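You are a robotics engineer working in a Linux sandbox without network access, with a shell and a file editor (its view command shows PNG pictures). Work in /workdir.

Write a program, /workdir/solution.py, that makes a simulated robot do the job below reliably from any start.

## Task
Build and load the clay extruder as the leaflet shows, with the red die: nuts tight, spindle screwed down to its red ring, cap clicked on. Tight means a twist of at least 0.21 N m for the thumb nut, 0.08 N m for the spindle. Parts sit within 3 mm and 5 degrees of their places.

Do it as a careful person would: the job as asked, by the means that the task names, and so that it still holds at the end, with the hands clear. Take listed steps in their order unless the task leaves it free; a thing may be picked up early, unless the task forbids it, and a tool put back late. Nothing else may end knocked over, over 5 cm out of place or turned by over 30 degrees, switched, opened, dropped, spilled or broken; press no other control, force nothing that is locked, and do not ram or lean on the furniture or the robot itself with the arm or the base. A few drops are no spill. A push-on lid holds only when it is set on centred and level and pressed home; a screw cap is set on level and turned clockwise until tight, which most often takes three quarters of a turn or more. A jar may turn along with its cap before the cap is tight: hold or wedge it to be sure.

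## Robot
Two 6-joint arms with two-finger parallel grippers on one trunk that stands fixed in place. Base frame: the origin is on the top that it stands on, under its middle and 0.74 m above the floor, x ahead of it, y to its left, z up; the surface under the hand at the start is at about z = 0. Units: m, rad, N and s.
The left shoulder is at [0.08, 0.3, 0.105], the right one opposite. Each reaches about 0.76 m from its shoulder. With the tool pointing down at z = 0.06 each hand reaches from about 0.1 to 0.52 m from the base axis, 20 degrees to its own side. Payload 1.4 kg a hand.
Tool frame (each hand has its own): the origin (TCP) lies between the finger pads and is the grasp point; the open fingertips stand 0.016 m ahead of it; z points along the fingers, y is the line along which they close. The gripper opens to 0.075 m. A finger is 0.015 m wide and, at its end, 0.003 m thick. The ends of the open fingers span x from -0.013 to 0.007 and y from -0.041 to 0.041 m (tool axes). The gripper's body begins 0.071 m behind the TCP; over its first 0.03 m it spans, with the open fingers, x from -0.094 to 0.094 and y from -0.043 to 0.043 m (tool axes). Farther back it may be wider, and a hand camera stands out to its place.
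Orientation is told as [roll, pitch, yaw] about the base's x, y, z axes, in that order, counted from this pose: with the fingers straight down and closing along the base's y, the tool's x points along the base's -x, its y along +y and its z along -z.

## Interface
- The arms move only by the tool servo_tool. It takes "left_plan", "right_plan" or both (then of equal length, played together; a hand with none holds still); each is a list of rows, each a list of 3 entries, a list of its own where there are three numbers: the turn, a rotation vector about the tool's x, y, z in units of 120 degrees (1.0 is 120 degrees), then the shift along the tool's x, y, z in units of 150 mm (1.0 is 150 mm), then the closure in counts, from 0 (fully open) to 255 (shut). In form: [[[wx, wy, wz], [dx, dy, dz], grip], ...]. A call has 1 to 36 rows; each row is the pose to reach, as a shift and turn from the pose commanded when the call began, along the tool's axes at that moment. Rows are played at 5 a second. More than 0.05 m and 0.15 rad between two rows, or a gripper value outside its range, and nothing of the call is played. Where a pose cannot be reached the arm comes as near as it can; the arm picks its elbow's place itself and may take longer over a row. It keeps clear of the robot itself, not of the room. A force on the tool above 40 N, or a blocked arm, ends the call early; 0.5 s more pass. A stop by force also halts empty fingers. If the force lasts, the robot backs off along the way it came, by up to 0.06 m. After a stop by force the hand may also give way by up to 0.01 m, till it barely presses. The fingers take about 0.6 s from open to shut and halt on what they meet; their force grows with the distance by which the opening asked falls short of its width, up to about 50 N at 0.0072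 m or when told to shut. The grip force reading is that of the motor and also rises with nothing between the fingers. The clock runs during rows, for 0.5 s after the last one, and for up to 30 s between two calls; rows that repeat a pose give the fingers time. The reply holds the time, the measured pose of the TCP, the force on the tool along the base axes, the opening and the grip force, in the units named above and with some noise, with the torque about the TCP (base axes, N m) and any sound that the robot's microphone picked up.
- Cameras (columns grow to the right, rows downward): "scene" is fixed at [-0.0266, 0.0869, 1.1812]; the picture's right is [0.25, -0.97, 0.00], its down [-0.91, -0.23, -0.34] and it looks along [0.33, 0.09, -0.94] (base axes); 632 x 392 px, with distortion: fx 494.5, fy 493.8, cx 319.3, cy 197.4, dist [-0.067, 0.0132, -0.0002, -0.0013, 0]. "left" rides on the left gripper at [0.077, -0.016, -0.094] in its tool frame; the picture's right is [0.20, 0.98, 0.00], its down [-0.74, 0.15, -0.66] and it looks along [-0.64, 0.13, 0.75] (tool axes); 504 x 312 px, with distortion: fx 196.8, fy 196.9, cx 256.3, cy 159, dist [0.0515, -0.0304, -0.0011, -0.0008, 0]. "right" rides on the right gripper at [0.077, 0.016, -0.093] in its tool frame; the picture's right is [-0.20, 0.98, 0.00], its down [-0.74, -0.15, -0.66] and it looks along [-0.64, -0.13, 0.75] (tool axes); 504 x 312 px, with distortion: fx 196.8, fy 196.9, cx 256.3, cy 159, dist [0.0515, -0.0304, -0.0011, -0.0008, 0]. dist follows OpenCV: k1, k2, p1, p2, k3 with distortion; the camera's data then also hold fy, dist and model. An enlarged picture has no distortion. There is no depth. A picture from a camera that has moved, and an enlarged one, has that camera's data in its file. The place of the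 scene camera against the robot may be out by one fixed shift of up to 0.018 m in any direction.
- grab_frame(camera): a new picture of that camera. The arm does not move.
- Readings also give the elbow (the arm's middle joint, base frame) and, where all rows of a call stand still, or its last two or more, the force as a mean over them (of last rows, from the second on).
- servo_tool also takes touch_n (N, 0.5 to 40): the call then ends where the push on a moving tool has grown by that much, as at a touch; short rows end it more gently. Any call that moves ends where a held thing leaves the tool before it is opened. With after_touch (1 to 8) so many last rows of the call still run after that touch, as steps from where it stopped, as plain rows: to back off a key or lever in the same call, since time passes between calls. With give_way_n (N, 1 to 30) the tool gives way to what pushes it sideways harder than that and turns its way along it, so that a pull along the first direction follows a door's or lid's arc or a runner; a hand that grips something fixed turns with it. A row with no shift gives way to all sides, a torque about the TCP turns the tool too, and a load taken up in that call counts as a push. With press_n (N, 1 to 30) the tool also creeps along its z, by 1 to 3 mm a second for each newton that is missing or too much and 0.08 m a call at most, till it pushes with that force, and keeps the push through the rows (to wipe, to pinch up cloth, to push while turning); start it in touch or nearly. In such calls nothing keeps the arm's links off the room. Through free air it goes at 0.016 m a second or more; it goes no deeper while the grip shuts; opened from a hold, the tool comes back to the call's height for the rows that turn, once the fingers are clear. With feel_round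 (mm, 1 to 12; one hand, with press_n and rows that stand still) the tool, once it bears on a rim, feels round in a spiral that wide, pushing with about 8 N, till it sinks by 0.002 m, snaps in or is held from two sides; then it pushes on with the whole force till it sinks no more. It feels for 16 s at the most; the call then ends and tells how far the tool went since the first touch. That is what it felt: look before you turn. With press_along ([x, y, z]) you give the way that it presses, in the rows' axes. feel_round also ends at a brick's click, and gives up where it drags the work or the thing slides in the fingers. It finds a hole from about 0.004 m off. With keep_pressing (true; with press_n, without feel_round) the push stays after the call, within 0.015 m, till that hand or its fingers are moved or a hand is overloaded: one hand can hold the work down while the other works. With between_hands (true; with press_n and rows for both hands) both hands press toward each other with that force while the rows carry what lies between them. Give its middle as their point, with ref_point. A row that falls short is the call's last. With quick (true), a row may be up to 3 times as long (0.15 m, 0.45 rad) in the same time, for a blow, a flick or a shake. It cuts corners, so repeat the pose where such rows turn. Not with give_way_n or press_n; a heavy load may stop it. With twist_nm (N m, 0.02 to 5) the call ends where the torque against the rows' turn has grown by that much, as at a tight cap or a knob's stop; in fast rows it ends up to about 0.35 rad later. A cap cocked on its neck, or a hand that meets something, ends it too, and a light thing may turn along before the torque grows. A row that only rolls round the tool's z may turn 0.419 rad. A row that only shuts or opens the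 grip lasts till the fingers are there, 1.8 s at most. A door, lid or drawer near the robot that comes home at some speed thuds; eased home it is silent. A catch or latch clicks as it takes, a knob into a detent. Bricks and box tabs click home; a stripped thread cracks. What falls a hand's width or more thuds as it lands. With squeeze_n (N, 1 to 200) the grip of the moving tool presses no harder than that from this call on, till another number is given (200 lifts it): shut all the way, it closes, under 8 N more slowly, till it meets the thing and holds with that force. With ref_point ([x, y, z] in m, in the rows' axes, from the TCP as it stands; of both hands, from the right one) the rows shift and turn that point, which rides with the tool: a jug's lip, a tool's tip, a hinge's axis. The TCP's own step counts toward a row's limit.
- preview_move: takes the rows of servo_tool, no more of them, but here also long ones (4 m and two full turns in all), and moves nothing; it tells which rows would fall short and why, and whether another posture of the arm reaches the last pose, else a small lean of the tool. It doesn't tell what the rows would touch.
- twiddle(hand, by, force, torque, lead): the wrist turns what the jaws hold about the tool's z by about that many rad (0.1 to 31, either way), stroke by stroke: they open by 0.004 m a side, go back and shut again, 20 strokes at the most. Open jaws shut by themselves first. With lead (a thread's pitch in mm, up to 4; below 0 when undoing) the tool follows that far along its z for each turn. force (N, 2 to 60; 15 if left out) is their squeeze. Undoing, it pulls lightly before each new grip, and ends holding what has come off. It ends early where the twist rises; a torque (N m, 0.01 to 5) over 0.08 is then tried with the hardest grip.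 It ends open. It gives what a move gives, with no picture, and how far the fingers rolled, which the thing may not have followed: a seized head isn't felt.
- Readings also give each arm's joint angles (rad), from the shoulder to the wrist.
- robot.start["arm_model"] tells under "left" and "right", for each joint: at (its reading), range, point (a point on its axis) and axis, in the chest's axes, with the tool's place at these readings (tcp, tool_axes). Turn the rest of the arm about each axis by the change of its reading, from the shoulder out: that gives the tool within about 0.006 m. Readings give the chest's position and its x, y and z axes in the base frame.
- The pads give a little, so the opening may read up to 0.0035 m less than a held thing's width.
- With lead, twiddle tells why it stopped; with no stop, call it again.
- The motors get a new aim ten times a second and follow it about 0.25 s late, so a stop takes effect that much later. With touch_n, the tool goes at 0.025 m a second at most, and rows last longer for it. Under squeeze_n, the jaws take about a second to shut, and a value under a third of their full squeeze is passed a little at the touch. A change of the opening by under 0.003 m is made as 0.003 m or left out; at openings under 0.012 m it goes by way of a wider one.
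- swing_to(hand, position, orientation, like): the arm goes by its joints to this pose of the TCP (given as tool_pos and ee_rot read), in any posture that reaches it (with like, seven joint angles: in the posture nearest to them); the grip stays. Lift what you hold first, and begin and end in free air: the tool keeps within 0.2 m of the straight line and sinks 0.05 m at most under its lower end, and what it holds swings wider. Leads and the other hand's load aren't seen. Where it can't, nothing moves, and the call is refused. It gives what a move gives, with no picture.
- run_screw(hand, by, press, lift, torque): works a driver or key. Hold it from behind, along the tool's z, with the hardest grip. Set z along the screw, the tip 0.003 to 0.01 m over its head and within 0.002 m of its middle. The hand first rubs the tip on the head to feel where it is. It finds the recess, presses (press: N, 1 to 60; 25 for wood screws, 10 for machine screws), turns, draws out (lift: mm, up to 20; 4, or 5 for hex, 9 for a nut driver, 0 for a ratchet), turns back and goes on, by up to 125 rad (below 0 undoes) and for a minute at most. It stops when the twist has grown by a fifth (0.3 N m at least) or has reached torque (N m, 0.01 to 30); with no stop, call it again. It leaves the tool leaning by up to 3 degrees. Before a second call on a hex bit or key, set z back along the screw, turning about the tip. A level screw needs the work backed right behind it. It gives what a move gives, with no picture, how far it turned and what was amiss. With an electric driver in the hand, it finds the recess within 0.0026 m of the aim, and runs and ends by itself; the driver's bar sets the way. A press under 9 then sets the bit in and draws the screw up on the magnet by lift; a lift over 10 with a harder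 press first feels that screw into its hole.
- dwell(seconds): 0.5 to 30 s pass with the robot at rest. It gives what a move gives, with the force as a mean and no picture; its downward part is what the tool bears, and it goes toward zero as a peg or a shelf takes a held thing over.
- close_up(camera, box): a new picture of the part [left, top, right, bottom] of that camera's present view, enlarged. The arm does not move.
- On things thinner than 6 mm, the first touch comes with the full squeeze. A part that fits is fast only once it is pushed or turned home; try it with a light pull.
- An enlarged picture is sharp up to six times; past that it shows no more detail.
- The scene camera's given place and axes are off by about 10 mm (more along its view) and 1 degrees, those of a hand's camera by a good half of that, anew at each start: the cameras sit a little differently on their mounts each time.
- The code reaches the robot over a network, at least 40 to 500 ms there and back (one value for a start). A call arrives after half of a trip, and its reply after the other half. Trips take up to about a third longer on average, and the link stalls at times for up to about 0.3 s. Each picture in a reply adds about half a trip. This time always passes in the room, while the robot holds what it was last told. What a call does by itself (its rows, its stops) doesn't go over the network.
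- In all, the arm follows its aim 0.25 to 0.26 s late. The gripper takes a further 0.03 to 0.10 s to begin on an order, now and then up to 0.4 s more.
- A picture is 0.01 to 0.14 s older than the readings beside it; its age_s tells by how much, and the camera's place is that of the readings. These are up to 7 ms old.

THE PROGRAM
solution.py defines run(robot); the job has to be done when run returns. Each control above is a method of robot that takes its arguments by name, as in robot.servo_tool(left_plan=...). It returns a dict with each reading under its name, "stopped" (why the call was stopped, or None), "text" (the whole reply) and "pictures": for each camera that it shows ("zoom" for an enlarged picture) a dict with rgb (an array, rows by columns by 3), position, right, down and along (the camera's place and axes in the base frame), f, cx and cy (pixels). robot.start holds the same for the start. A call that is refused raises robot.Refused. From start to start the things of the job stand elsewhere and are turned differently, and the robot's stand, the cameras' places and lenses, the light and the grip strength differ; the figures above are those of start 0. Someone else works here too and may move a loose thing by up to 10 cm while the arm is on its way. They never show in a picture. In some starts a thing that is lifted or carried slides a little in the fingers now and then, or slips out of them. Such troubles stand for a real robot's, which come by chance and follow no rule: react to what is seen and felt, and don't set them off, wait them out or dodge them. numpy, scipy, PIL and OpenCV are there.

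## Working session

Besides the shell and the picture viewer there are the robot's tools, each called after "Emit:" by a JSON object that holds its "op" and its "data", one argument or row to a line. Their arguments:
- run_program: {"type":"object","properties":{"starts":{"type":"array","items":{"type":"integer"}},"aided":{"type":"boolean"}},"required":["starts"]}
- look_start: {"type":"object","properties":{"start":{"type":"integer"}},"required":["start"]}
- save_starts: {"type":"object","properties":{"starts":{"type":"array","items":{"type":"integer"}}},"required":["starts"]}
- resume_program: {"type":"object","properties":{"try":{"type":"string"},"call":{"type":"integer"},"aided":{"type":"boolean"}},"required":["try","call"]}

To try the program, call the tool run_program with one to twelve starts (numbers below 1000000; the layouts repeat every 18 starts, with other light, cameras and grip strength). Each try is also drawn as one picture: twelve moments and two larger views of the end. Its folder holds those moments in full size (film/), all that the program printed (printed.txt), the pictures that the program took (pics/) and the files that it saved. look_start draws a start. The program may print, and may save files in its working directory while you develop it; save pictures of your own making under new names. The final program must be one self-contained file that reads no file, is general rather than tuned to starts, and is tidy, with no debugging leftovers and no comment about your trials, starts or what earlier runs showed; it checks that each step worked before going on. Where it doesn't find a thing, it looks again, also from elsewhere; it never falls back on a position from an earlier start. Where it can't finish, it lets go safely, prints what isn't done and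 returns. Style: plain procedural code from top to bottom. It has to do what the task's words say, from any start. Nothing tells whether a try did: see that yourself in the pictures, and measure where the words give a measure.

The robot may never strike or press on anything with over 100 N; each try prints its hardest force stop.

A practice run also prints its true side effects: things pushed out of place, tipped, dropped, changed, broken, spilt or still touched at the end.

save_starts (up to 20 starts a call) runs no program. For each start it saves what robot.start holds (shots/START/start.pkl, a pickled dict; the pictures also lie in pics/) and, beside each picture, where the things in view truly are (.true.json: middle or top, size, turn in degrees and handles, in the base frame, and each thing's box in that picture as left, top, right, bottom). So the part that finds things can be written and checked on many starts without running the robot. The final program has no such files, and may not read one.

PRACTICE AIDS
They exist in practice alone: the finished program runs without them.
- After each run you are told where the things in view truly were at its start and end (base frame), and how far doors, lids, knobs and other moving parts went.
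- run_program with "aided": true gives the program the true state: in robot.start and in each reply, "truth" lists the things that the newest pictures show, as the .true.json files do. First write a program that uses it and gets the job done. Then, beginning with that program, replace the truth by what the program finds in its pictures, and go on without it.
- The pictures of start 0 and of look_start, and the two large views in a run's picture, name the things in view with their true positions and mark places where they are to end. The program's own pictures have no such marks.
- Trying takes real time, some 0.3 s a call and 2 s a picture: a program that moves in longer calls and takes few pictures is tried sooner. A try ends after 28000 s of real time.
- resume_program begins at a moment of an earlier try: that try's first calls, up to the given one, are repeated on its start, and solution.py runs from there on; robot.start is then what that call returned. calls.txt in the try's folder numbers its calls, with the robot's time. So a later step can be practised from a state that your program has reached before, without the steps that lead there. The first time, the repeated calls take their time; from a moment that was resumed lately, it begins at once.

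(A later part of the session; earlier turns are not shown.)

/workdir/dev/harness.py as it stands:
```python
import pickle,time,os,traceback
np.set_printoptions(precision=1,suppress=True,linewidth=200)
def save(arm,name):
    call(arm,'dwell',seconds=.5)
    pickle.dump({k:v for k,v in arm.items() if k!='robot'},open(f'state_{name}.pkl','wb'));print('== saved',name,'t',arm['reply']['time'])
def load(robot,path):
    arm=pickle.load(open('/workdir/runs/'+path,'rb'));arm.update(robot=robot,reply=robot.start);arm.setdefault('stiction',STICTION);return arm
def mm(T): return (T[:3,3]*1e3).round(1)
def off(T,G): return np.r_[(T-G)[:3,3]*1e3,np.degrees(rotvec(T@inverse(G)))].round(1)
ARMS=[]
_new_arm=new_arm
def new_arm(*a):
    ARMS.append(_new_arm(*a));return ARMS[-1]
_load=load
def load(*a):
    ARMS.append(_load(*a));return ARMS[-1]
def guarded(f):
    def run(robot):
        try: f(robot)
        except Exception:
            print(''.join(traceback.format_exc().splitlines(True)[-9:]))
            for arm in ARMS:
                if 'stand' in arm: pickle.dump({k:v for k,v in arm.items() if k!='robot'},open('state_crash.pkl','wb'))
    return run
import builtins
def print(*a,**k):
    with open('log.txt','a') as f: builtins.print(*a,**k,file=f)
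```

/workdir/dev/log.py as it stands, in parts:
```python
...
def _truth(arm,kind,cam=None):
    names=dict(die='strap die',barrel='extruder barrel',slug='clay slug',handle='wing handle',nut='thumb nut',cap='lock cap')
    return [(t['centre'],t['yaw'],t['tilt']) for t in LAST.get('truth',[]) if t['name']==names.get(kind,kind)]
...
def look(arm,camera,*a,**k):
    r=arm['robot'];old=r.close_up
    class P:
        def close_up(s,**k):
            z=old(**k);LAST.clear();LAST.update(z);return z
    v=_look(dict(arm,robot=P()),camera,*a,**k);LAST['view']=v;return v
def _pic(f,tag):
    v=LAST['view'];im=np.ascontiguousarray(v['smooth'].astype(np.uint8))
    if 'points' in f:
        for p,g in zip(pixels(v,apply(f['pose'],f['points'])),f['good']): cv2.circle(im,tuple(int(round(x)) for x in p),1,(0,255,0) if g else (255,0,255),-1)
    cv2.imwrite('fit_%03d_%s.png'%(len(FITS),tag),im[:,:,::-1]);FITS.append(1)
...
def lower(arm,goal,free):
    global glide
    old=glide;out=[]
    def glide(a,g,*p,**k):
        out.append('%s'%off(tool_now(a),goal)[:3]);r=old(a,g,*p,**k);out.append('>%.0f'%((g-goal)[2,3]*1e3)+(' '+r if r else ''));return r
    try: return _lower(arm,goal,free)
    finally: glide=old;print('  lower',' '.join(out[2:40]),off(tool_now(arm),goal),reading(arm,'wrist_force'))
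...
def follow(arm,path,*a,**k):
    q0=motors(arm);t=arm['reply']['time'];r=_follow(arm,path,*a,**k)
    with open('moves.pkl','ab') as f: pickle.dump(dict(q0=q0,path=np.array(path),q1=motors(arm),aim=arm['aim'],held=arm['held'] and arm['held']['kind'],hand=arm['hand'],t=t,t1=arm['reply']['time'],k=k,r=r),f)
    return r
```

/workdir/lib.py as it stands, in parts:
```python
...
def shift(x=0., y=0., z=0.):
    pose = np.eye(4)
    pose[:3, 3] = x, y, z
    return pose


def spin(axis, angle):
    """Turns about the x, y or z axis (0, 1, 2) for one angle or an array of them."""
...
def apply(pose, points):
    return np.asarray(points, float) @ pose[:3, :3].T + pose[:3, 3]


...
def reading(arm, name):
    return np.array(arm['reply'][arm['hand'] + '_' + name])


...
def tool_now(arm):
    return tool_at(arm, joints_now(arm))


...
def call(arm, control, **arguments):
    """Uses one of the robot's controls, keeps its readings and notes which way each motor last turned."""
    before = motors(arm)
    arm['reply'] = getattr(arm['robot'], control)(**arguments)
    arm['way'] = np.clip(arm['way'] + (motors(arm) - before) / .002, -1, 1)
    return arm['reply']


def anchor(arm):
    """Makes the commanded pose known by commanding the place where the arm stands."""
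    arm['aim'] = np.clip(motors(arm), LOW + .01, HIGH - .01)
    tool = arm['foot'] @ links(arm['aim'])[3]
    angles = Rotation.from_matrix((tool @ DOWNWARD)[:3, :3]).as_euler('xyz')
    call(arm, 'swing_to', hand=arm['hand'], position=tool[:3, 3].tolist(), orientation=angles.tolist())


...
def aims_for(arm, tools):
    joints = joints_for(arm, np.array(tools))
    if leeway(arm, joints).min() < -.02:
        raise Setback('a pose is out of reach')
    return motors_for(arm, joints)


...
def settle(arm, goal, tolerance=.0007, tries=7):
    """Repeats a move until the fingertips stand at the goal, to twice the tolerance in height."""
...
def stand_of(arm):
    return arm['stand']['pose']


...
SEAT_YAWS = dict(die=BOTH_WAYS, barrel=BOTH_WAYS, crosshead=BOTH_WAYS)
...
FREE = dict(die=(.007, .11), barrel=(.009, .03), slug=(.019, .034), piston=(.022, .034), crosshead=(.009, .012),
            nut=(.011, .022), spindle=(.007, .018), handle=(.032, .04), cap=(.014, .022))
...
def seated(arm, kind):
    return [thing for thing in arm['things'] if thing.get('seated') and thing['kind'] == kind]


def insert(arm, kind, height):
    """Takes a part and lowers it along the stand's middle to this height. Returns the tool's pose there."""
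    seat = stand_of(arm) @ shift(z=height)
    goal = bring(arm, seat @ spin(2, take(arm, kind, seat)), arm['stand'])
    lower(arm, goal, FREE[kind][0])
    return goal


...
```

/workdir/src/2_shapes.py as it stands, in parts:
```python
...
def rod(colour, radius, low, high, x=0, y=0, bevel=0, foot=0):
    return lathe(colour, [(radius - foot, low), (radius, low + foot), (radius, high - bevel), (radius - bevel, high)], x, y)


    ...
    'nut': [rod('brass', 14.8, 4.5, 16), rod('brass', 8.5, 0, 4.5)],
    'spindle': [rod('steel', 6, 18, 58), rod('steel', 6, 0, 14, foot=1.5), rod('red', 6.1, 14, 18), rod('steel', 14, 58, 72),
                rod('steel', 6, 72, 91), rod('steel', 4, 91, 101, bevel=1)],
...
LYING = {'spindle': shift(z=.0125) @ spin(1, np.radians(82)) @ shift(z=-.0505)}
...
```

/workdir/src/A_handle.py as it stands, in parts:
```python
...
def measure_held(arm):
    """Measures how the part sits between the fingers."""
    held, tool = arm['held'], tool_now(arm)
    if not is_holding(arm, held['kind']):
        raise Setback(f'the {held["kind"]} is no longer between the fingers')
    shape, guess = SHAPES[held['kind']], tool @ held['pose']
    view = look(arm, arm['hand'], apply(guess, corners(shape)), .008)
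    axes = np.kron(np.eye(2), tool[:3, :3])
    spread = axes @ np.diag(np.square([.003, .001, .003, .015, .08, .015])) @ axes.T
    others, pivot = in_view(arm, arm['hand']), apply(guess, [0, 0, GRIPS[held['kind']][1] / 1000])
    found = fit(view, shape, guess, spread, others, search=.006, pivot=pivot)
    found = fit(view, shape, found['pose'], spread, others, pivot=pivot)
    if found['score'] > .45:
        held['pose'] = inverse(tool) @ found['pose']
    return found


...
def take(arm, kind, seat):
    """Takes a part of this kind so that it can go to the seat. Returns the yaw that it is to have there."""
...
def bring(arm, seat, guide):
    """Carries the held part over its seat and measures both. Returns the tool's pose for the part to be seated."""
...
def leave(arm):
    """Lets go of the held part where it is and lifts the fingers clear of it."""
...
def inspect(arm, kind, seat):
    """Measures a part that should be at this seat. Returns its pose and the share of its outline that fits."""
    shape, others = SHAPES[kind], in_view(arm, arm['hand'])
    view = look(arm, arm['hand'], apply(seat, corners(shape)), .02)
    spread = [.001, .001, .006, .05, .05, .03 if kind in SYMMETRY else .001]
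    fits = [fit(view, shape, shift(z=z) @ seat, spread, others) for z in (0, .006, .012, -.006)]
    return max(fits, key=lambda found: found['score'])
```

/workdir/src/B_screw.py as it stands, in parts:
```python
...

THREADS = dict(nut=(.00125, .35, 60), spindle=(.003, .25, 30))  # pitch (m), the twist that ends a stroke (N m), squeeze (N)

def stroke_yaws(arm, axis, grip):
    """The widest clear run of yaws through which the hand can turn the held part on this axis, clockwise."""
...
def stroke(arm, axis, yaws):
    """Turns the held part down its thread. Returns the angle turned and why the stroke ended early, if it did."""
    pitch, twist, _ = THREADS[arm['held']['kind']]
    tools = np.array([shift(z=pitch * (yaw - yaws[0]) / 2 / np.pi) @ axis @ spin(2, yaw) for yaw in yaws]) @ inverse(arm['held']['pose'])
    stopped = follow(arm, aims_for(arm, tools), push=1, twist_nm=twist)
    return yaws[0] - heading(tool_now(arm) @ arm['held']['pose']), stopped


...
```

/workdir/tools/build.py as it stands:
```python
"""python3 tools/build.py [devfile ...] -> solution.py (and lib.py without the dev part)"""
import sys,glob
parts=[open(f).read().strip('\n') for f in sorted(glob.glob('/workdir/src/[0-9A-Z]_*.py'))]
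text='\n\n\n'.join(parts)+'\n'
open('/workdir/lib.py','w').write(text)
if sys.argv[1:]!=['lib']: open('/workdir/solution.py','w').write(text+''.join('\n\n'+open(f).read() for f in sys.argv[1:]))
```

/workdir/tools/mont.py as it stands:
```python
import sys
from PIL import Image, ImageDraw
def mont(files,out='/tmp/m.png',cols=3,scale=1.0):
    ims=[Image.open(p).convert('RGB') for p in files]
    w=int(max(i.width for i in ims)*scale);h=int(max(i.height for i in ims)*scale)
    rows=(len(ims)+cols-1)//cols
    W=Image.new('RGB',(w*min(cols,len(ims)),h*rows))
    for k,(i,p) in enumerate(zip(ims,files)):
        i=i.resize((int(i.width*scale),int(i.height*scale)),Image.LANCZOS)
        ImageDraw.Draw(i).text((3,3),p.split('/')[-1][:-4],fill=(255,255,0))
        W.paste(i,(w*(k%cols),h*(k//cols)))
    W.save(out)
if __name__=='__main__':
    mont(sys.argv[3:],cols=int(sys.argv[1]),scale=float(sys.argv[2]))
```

View /tmp/m.png

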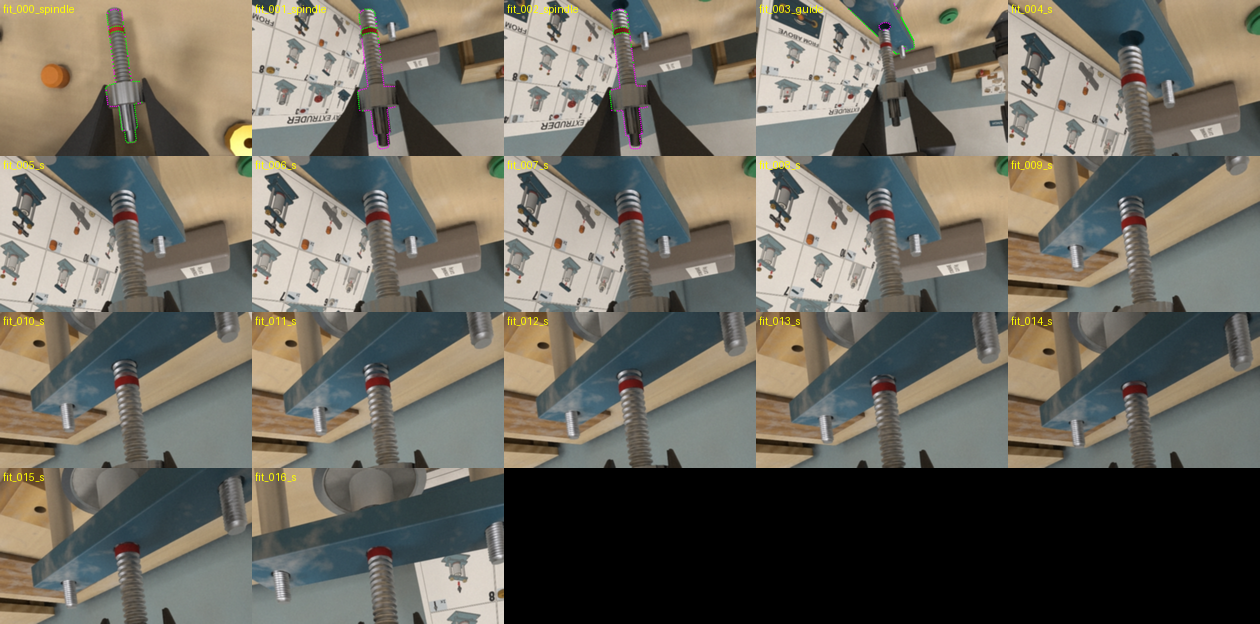

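```bash
cd /workdir
python3 - <<'E'
import json,glob,cv2,numpy as np
ims=[]
for f in ('runs/039_start1/fit_000_spindle.png','runs/036_start7/fit_011_spindle.png','runs/039_start1/fit_002_spindle.png'):
    im=cv2.imread(f);h,w=im.shape[:2];ims.append(cv2.resize(im[:,w//2-90:w//2+90],None,fx=2.4,fy=2.4,interpolation=cv2.INTER_CUBIC))
cv2.imwrite('/tmp/m.png',np.hstack(ims));print(h,w)
E
```

```text
313 504
```

View /tmp/m.png

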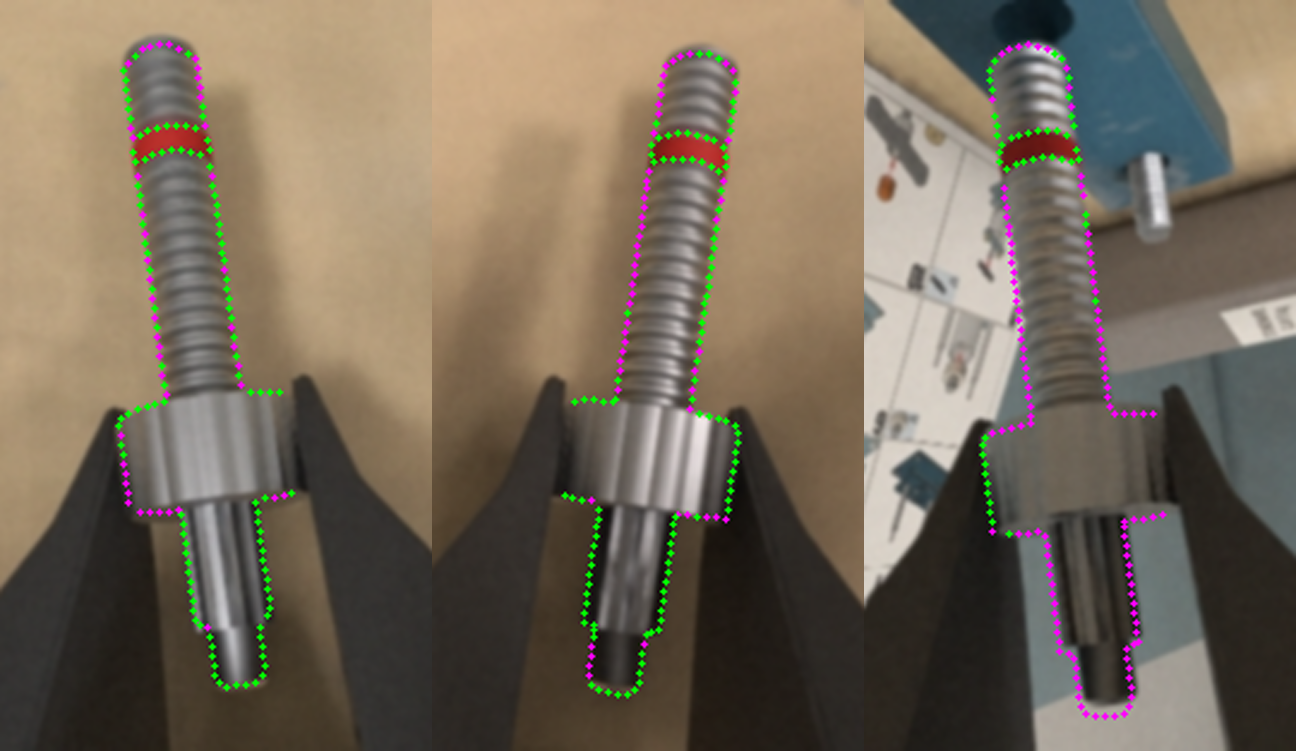

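```bash
cd /workdir && python3 - <<'E'
import sys; sys.path.insert(0,'tools'); from sub import sub
sub('src/2_shapes.py',"rod('steel', 6, 0, 14, foot=1.5)","rod('steel', 6, -1, 14, foot=1.5)")
sub('src/A_handle.py',"[.003, .001, .003, .015, .08, .015]","[.003, .001, .003, .015, .012 if held['kind'] in LYING else .08, .015]")
sub('src/B_screw.py',"spindle=(.003, .25, 30)","spindle=(.00175, .25, 45)")
E
cat > dev/t2.py <<'E'
def run(robot):
    arm=load(robot,'039_start1/state_down.pkl')
    S=stand_of(arm);head=seated(arm,'crosshead')[0]
    def show(tag,kind,axis):
        r=arm['reply'];look(arm,arm['hand'],[axis[:3,3]+[0,0,.01]],.035);_pic({},'s');print(' ',tag,off(tool_now(arm)@arm['held']['pose'],axis) if arm['held'] else '',reading(arm,'wrist_force'),[t for t in _truth(arm,kind) if t[0][2]>.1],_truth(arm,'spindle'),[k for k in r if not k.startswith(('left','right','chest','trut','pict','text','time','stopped'))])
    leave(arm);P=shift(*apply(S,[0,0,.1655]));inspect(arm,'spindle',P);arm['things'].append(dict(kind='spindle',pose=P,seated=True))
    SEAT_YAWS['handle']=np.radians(np.arange(-45,46,15))
    seat=shift(*apply(S,[0,0,.2375]));y=take(arm,'handle',seat);print('yaw',np.degrees(y));seat=seat@spin(2,y)
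    goal=bring(arm,seat,head);show('over','handle',seat);save(arm,'over')
    lower(arm,goal,FREE['handle'][0]);show('on','handle',seat);arm['seat']=seat;save(arm,'on')
    Y=stroke_yaws(arm,shift(*seat[:3,3]),inverse(arm['held']['pose']));print(np.degrees(Y[[0,-1]]))
    THREADS['handle']=(0,.2,30)
    print(stroke(arm,shift(*seat[:3,3]),np.linspace(y,y-.5,12)));show('turned','handle',seat)
    leave(arm);P=seat@spin(2,-.5);inspect(arm,'handle',P);arm['things'].append(dict(kind='handle',pose=P,seated=True))
    seat=shift(*apply(S,[0,0,.2555]));seat=seat@spin(2,take(arm,'cap',seat))
    goal=bring(arm,seat,head);show('over','cap',seat);arm['goal']=goal;arm['seat']=seat;save(arm,'cap')
    glide(arm,shift(z=.013)@goal);settle(arm,shift(z=.013)@goal)
    for z in (.008,.004,0,-.003):
        glide(arm,shift(z=z)@goal);show(z,'cap',seat)
run=guarded(run)
E
python3 tools/build.py dev/harness.py dev/log.py dev/t2.py
```

```text
(no output)
```

Emit:
{"op": "resume_program", "data": {
  "try": "039_start1",
  "call": 649,
  "aided": true
}}

```text
start 1: the program ran to its end; ended at 1246 s after 105 calls; force stops 0; side effects: extruder cap is still touched; picture: runs/040_start1/film.png
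truly, at the start (base frame, m): strap die middle [0.431, 0.033, 0.008], turned 131.0 degrees; extruder barrel middle [0.453, -0.112, 0.043], turned 117.0 degrees; clay slug middle [0.479, -0.2, 0.015], turned -93.0 degrees; clay slug middle [0.453, 0.118, 0.015], turned 112.0 degrees; piston middle [0.33, 0.013, 0.018], turned -92.0 degrees; crosshead middle [0.387, -0.485, 0.007], turned 170.0 degrees; wing handle middle [0.24, -0.205, 0.009], turned -71.0 degrees; thumb nut middle [0.133, -0.207, 0.008], turned 108.0 degrees; thumb nut middle [0.212, -0.513, 0.008], turned -87.0 degrees; spindle middle [0.242, -0.404, 0.012], turned -26.0 degrees; lock cap middle [0.229, -0.334, 0.009], turned 166.0 degrees; bagged clay middle [0.45, 0.35, 0.043], turned -94.0 degrees; spindle block middle [0.425, -0.4, 0.017], turned -90.0 degrees; coil die middle [0.265, 0.11, 0.008], turned -70.0 degrees; star die middle [0.255, -0.07, 0.008], turned -70.0 degrees; leaflet middle [0.633, 0.012, 0.133], turned -85.0 degrees
truly, at the end (base frame, m): extruder barrel middle [0.36, -0.2, 0.105], turned 72.0 degrees; piston middle [0.36, -0.2, 0.146], turned -123.0 degrees; crosshead middle [0.36, -0.199, 0.174], turned -90.0 degrees; wing handle middle [0.361, -0.2, 0.248], turned -14.0 degrees; thumb nut middle [0.212, -0.513, 0.008], turned -87.0 degrees; spindle middle [0.361, -0.199, 0.216], turned -113.0 degrees; lock cap middle [0.362, -0.199, 0.267], turned -133.0 degrees; star die middle [0.255, -0.07, 0.008], turned -70.0 degrees; spindle block middle [0.425, -0.4, 0.017], turned -90.0 degrees; leaflet middle [0.633, 0.012, 0.133], turned -85.0 degrees; coil die middle [0.265, 0.11, 0.008], turned -70.0 degrees
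```

```bash
cd /workdir && d=$(ls -d runs/* | tail -1); echo $d; cut -c1-420 $d/log.txt | grep -v "~~~"; tail -1 $d/calls.txt | cut -c1-100; python3 tools/mont.py 5 0.5 $d/fit_*.png
```

```text
runs/040_start1
  inspect spindle [ 0.7  0.8  1.4  0.4 -0.6  0. ] 0.33/33 [([0.36, -0.199, 0.216], -113.0, 0)]
  not seen nut kept
  held 1117 handle gap 27.0 fit 0.98/123 [-0.8  0.7 10.4] lean -6.1 side 0.4 [([0.239, -0.206, 0.033], -71.0, 0)]
  grasp 1091 handle True lean -6 [ 228.9 -207.    -0.9] gap 27.0
  laid [ 118.9 -700.    19. ]
  held 1163 handle gap 27.0 fit 1.00/128 [-0.5  0.6 12.1] lean 27.9 side -0.1 [([0.134, -0.698, 0.031], -1.0, 0)]
  grasp 1146 handle True lean 28 [ 119.3 -700.2   -2.9] gap 27.0
yaw 14.999999999999998
  held 1169 handle gap 27.0 fit 0.85/110 [-0.4  0.6 12.1] lean 28.0 side -0.1 [([0.359, -0.199, 0.284], 15.0, 1)]
  held 1171 handle gap 27.0 fit 0.87/112 [-0.4  0.7 12. ] lean 28.0 side -0.1 [([0.36, -0.2, 0.282], 16.0, 1)]
  guide crosshead [-0.2  0.3 -0.7] 1.00/112
  over [ 0.2 -0.  34.  -0.3  0.5  0.5] [0.6 0.6 0.1] [([0.36, -0.2, 0.282], 16.0, 1)] [([0.36, -0.199, 0.216], -113.0, 0)] []
== saved over t 1173.5
  lower [ 0.4 -0.2 31. ] >24 [ 0.8  0.6 22.2] >15 [ 1.3 -0.1 13.5] >7 [0.9 0.4 4.9] >-2 [ 0.9 -0.4  0.7  0.1 -0.6  0.3] [0.  0.6 0.9]
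  on [ 0.9 -0.   0.1  0.1 -0.6  0.3] [0.  0.6 0.9] [([0.361, -0.2, 0.248], 16.0, 1)] [([0.36, -0.199, 0.216], -113.0, 0)] []
== saved on t 1185.1
[ 56. -20.]
29 (np.float64(0.5076755291178208), None)
  turned [  0.3  -0.    0.1   0.3   0.2 -29.1] [ 0.  -0.5  0.4] [([0.36, -0.2, 0.248], -14.0, 0)] [([0.36, -0.199, 0.216], -113.0, 0)] []
  inspect handle [ 0.3  0.5 -0.3  0.2 -0.3 -0.4] 0.66/83 [([0.36, -0.2, 0.248], -14.0, 0)]
  not seen nut kept
  held 1217 cap gap 20.8 fit 0.56/65 [-0.3  0.6 11.4] lean 29.0 side -0.0 [([0.23, -0.333, 0.033], 166.0, 0)]
  grasp 1199 cap True lean 28 [ 219.3 -336.9   -0.7] gap 20.8
  held 1221 cap gap 20.8 fit 0.78/91 [ 0.   0.7 10.8] lean 28.5 side 0.2 [([0.359, -0.199, 0.288], -132.0, 1)]
  held 1223 cap gap 20.8 fit 0.71/82 [-0.1  0.6 11. ] lean 28.3 side 0.6 [([0.361, -0.199, 0.28], -133.0, 0)]
  guide crosshead [-0.1  0.5 -0.9] 1.00/66
  over [ 1.2  1.3 14.7 -0.3  0.1 -0.2] [-1.4  0.9 -1.6] [([0.361, -0.199, 0.28], -133.0, 0)] [([0.36, -0.199, 0.216], -113.0, 0)] []
== saved cap t 1225.9
  0.008 [-0.   1.5  4.7 -0.   0.7 -0.2] [2.4 0.1 2.4] [([0.36, -0.199, 0.27], -133.0, 1)] [([0.36, -0.199, 0.216], -113.0, 0)] []
  0.004 [ 0.7  0.9  1.8 -0.2  0.2  0.4] [0.1 0.4 1. ] [([0.361, -0.2, 0.267], -133.0, 0)] [([0.36, -0.199, 0.216], -113.0, 0)] []
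  0 [ 0.7  1.5  1.6  0.2 -0.3 -0.1] [0.7 0.5 3.2] [([0.361, -0.199, 0.267], -133.0, 1)] [([0.36, -0.199, 0.216], -113.0, 0)] []
  -0.003 [ 2.1  1.2  1.8  0.3 -1.6  0.5] [0.2 0.  2.7] [([0.362, -0.199, 0.267], -133.0, 2)] [([0.361, -0.199, 0.216], -113.0, 1)] []
754 1245.8 s close_up
```

View /tmp/m.png

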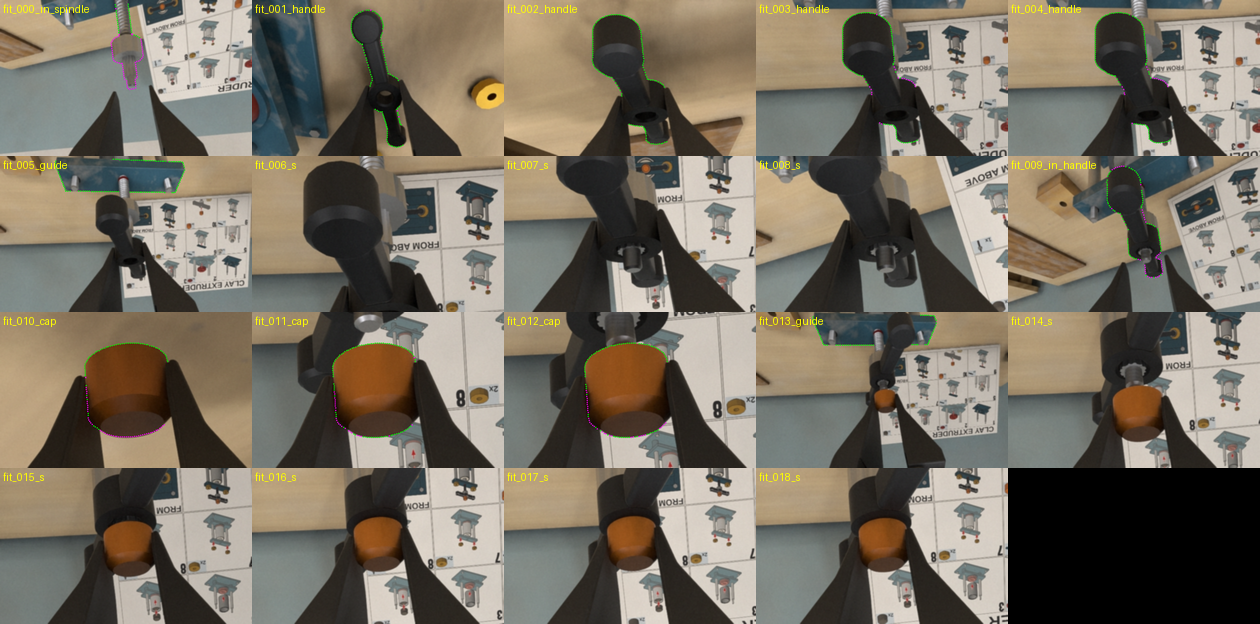

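```bash
cd /workdir
cat > dev/t2.py <<'E'
def run(robot):
    arm=load(robot,'040_start1/state_cap.pkl');call(arm,'dwell',seconds=.5);anchor(arm);goal=arm['goal'];seat=arm['seat']
    class R:
        def __getattr__(s,n): return getattr(robot,n)
        def servo_tool(s,**k):
            r=robot.servo_tool(**k)
            x=[k for k in r if not k.startswith(('left','right','chest','trut','pict','text','time','stopped'))]
            if x or 'click' in r['text']: print('    reply',x,[l for l in r['text'].split('\n') if not l.startswith(('left','right','chest'))])
            return r
    arm['robot']=R()
    def show(tag,kind,axis):
        r=arm['reply'];look(arm,arm['hand'],[axis[:3,3]+[0,0,.01]],.025);_pic({},'s');print(' ',tag,off(tool_now(arm)@arm['held']['pose'],axis),reading(arm,'wrist_force'),[t for t in _truth(arm,kind) if t[0][2]>.1],_truth(arm,'spindle'))
    goal=shift(z=.002)@goal;glide(arm,goal);show(0,'cap',seat)
    for f in (4,8,12,16,20,25,30):
        r=follow(arm,aims_for(arm,[goal]),push=f);show((f,r),'cap',seat)
    glide(arm,goal);show(0,'cap',seat)
    follow(arm,aims_for(arm,[goal]),push=-4);show('pull','cap',seat);glide(arm,goal)
    leave(arm);inspect(arm,'cap',seat)
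run=guarded(run)
E
python3 tools/build.py dev/harness.py dev/log.py dev/t2.py
```

```text
(no output)
```

Emit:
{"op": "resume_program", "data": {
  "try": "040_start1",
  "call": 754,
  "aided": true
}}

```text
start 1: the program ran to its end; ended at 1272 s after 26 calls; force stops 0; side effects: none; picture: runs/041_start1/film.png
truly, at the start (base frame, m): strap die middle [0.431, 0.033, 0.008], turned 131.0 degrees; extruder barrel middle [0.453, -0.112, 0.043], turned 117.0 degrees; clay slug middle [0.479, -0.2, 0.015], turned -93.0 degrees; clay slug middle [0.453, 0.118, 0.015], turned 112.0 degrees; piston middle [0.33, 0.013, 0.018], turned -92.0 degrees; crosshead middle [0.387, -0.485, 0.007], turned 170.0 degrees; wing handle middle [0.24, -0.205, 0.009], turned -71.0 degrees; thumb nut middle [0.133, -0.207, 0.008], turned 108.0 degrees; thumb nut middle [0.212, -0.513, 0.008], turned -87.0 degrees; spindle middle [0.242, -0.404, 0.012], turned -26.0 degrees; lock cap middle [0.229, -0.334, 0.009], turned 166.0 degrees; bagged clay middle [0.45, 0.35, 0.043], turned -94.0 degrees; spindle block middle [0.425, -0.4, 0.017], turned -90.0 degrees; coil die middle [0.265, 0.11, 0.008], turned -70.0 degrees; star die middle [0.255, -0.07, 0.008], turned -70.0 degrees; leaflet middle [0.633, 0.012, 0.133], turned -85.0 degrees
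truly, at the end (base frame, m): extruder barrel middle [0.36, -0.2, 0.105], turned 72.0 degrees; piston middle [0.36, -0.2, 0.146], turned -123.0 degrees; crosshead middle [0.359, -0.2, 0.174], turned -90.0 degrees; wing handle middle [0.359, -0.2, 0.248], turned -14.0 degrees; thumb nut middle [0.212, -0.513, 0.008], turned -87.0 degrees; spindle middle [0.359, -0.2, 0.216], turned -113.0 degrees; lock cap middle [0.359, -0.2, 0.266], turned -133.0 degrees; star die middle [0.255, -0.07, 0.008], turned -70.0 degrees; spindle block middle [0.425, -0.4, 0.017], turned -90.0 degrees; leaflet middle [0.633, 0.012, 0.133], turned -85.0 degrees; coil die middle [0.265, 0.11, 0.008], turned -70.0 degrees
```

```bash
cd /workdir && d=$(ls -d runs/* | tail -1); echo $d; cut -c1-420 $d/log.txt | grep -v "~~~"; tail -1 $d/calls.txt | cut -c1-100; python3 tools/mont.py 6 0.4 $d/fit_*.png
```

```text
runs/041_start1
  0 [ 0.4  1.1  1.7  0.2 -0.3 -0.2] [-1.7 -0.9 -3. ] [([0.36, -0.199, 0.267], -133.0, 1)] [([0.36, -0.199, 0.216], -113.0, 0)]
  (4, None) [-0.4  0.4  1.  -0.2  0.1  0.4] [-1.2  0.1  1.6] [([0.36, -0.2, 0.267], -133.0, 1)] [([0.36, -0.199, 0.216], -113.0, 0)]
  (8, None) [-0.6  0.4  0.1  0.1 -0.2 -0.1] [-2.1 -0.1  6. ] [([0.36, -0.2, 0.267], -133.0, 1)] [([0.36, -0.199, 0.216], -113.0, 0)]
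    reply ['heard'] ['time: 1255.3', 'heard: snap']
  (12, None) [-0.6  0.  -1.6 -0.5  0.6  0.4] [ 0.6  0.1 12.8] [([0.36, -0.2, 0.266], -133.0, 0)] [([0.36, -0.2, 0.216], -113.0, 0)]
  (16, None) [-1.9 -0.  -2.4 -0.5  1.   0.3] [ 0.6  0.1 14.4] [([0.36, -0.2, 0.266], -133.0, 1)] [([0.36, -0.2, 0.216], -113.0, 0)]
  (20, None) [-2.7 -0.6 -4.6 -0.6  1.4  0.1] [ 0.2  0.3 20.3] [([0.36, -0.2, 0.266], -133.0, 1)] [([0.36, -0.2, 0.215], -113.0, 0)]
  (25, None) [-1.4  0.  -8.2 -0.7  2.   0.2] [-0.2 -0.2 23.2] [([0.36, -0.2, 0.266], -133.0, 1)] [([0.36, -0.2, 0.215], -113.0, 0)]
  (30, None) [-1.   0.2 -9.2 -0.7  1.8  0.2] [-1.3 -0.8 28.6] [([0.361, -0.2, 0.266], -133.0, 0)] [([0.36, -0.199, 0.215], -113.0, 0)]
  0 [-0.6  0.2  0.9 -0.1 -0.1  0. ] [ 0.8  1.2 -1.2] [([0.359, -0.2, 0.266], -133.0, 0)] [([0.359, -0.2, 0.216], -113.0, 0)]
  pull [ 0.2  0.7  2.6  0.1 -0.3  0.1] [ 0.3 -0.1 -3.4] [([0.359, -0.2, 0.267], -133.0, 0)] [([0.359, -0.199, 0.217], -113.0, 0)]
  inspect cap [-0.9  0.9  0.1  0.2  1.  -0. ] 1.00/95 [([0.359, -0.2, 0.266], -133.0, 0)]
780 1272.2 s close_up
```

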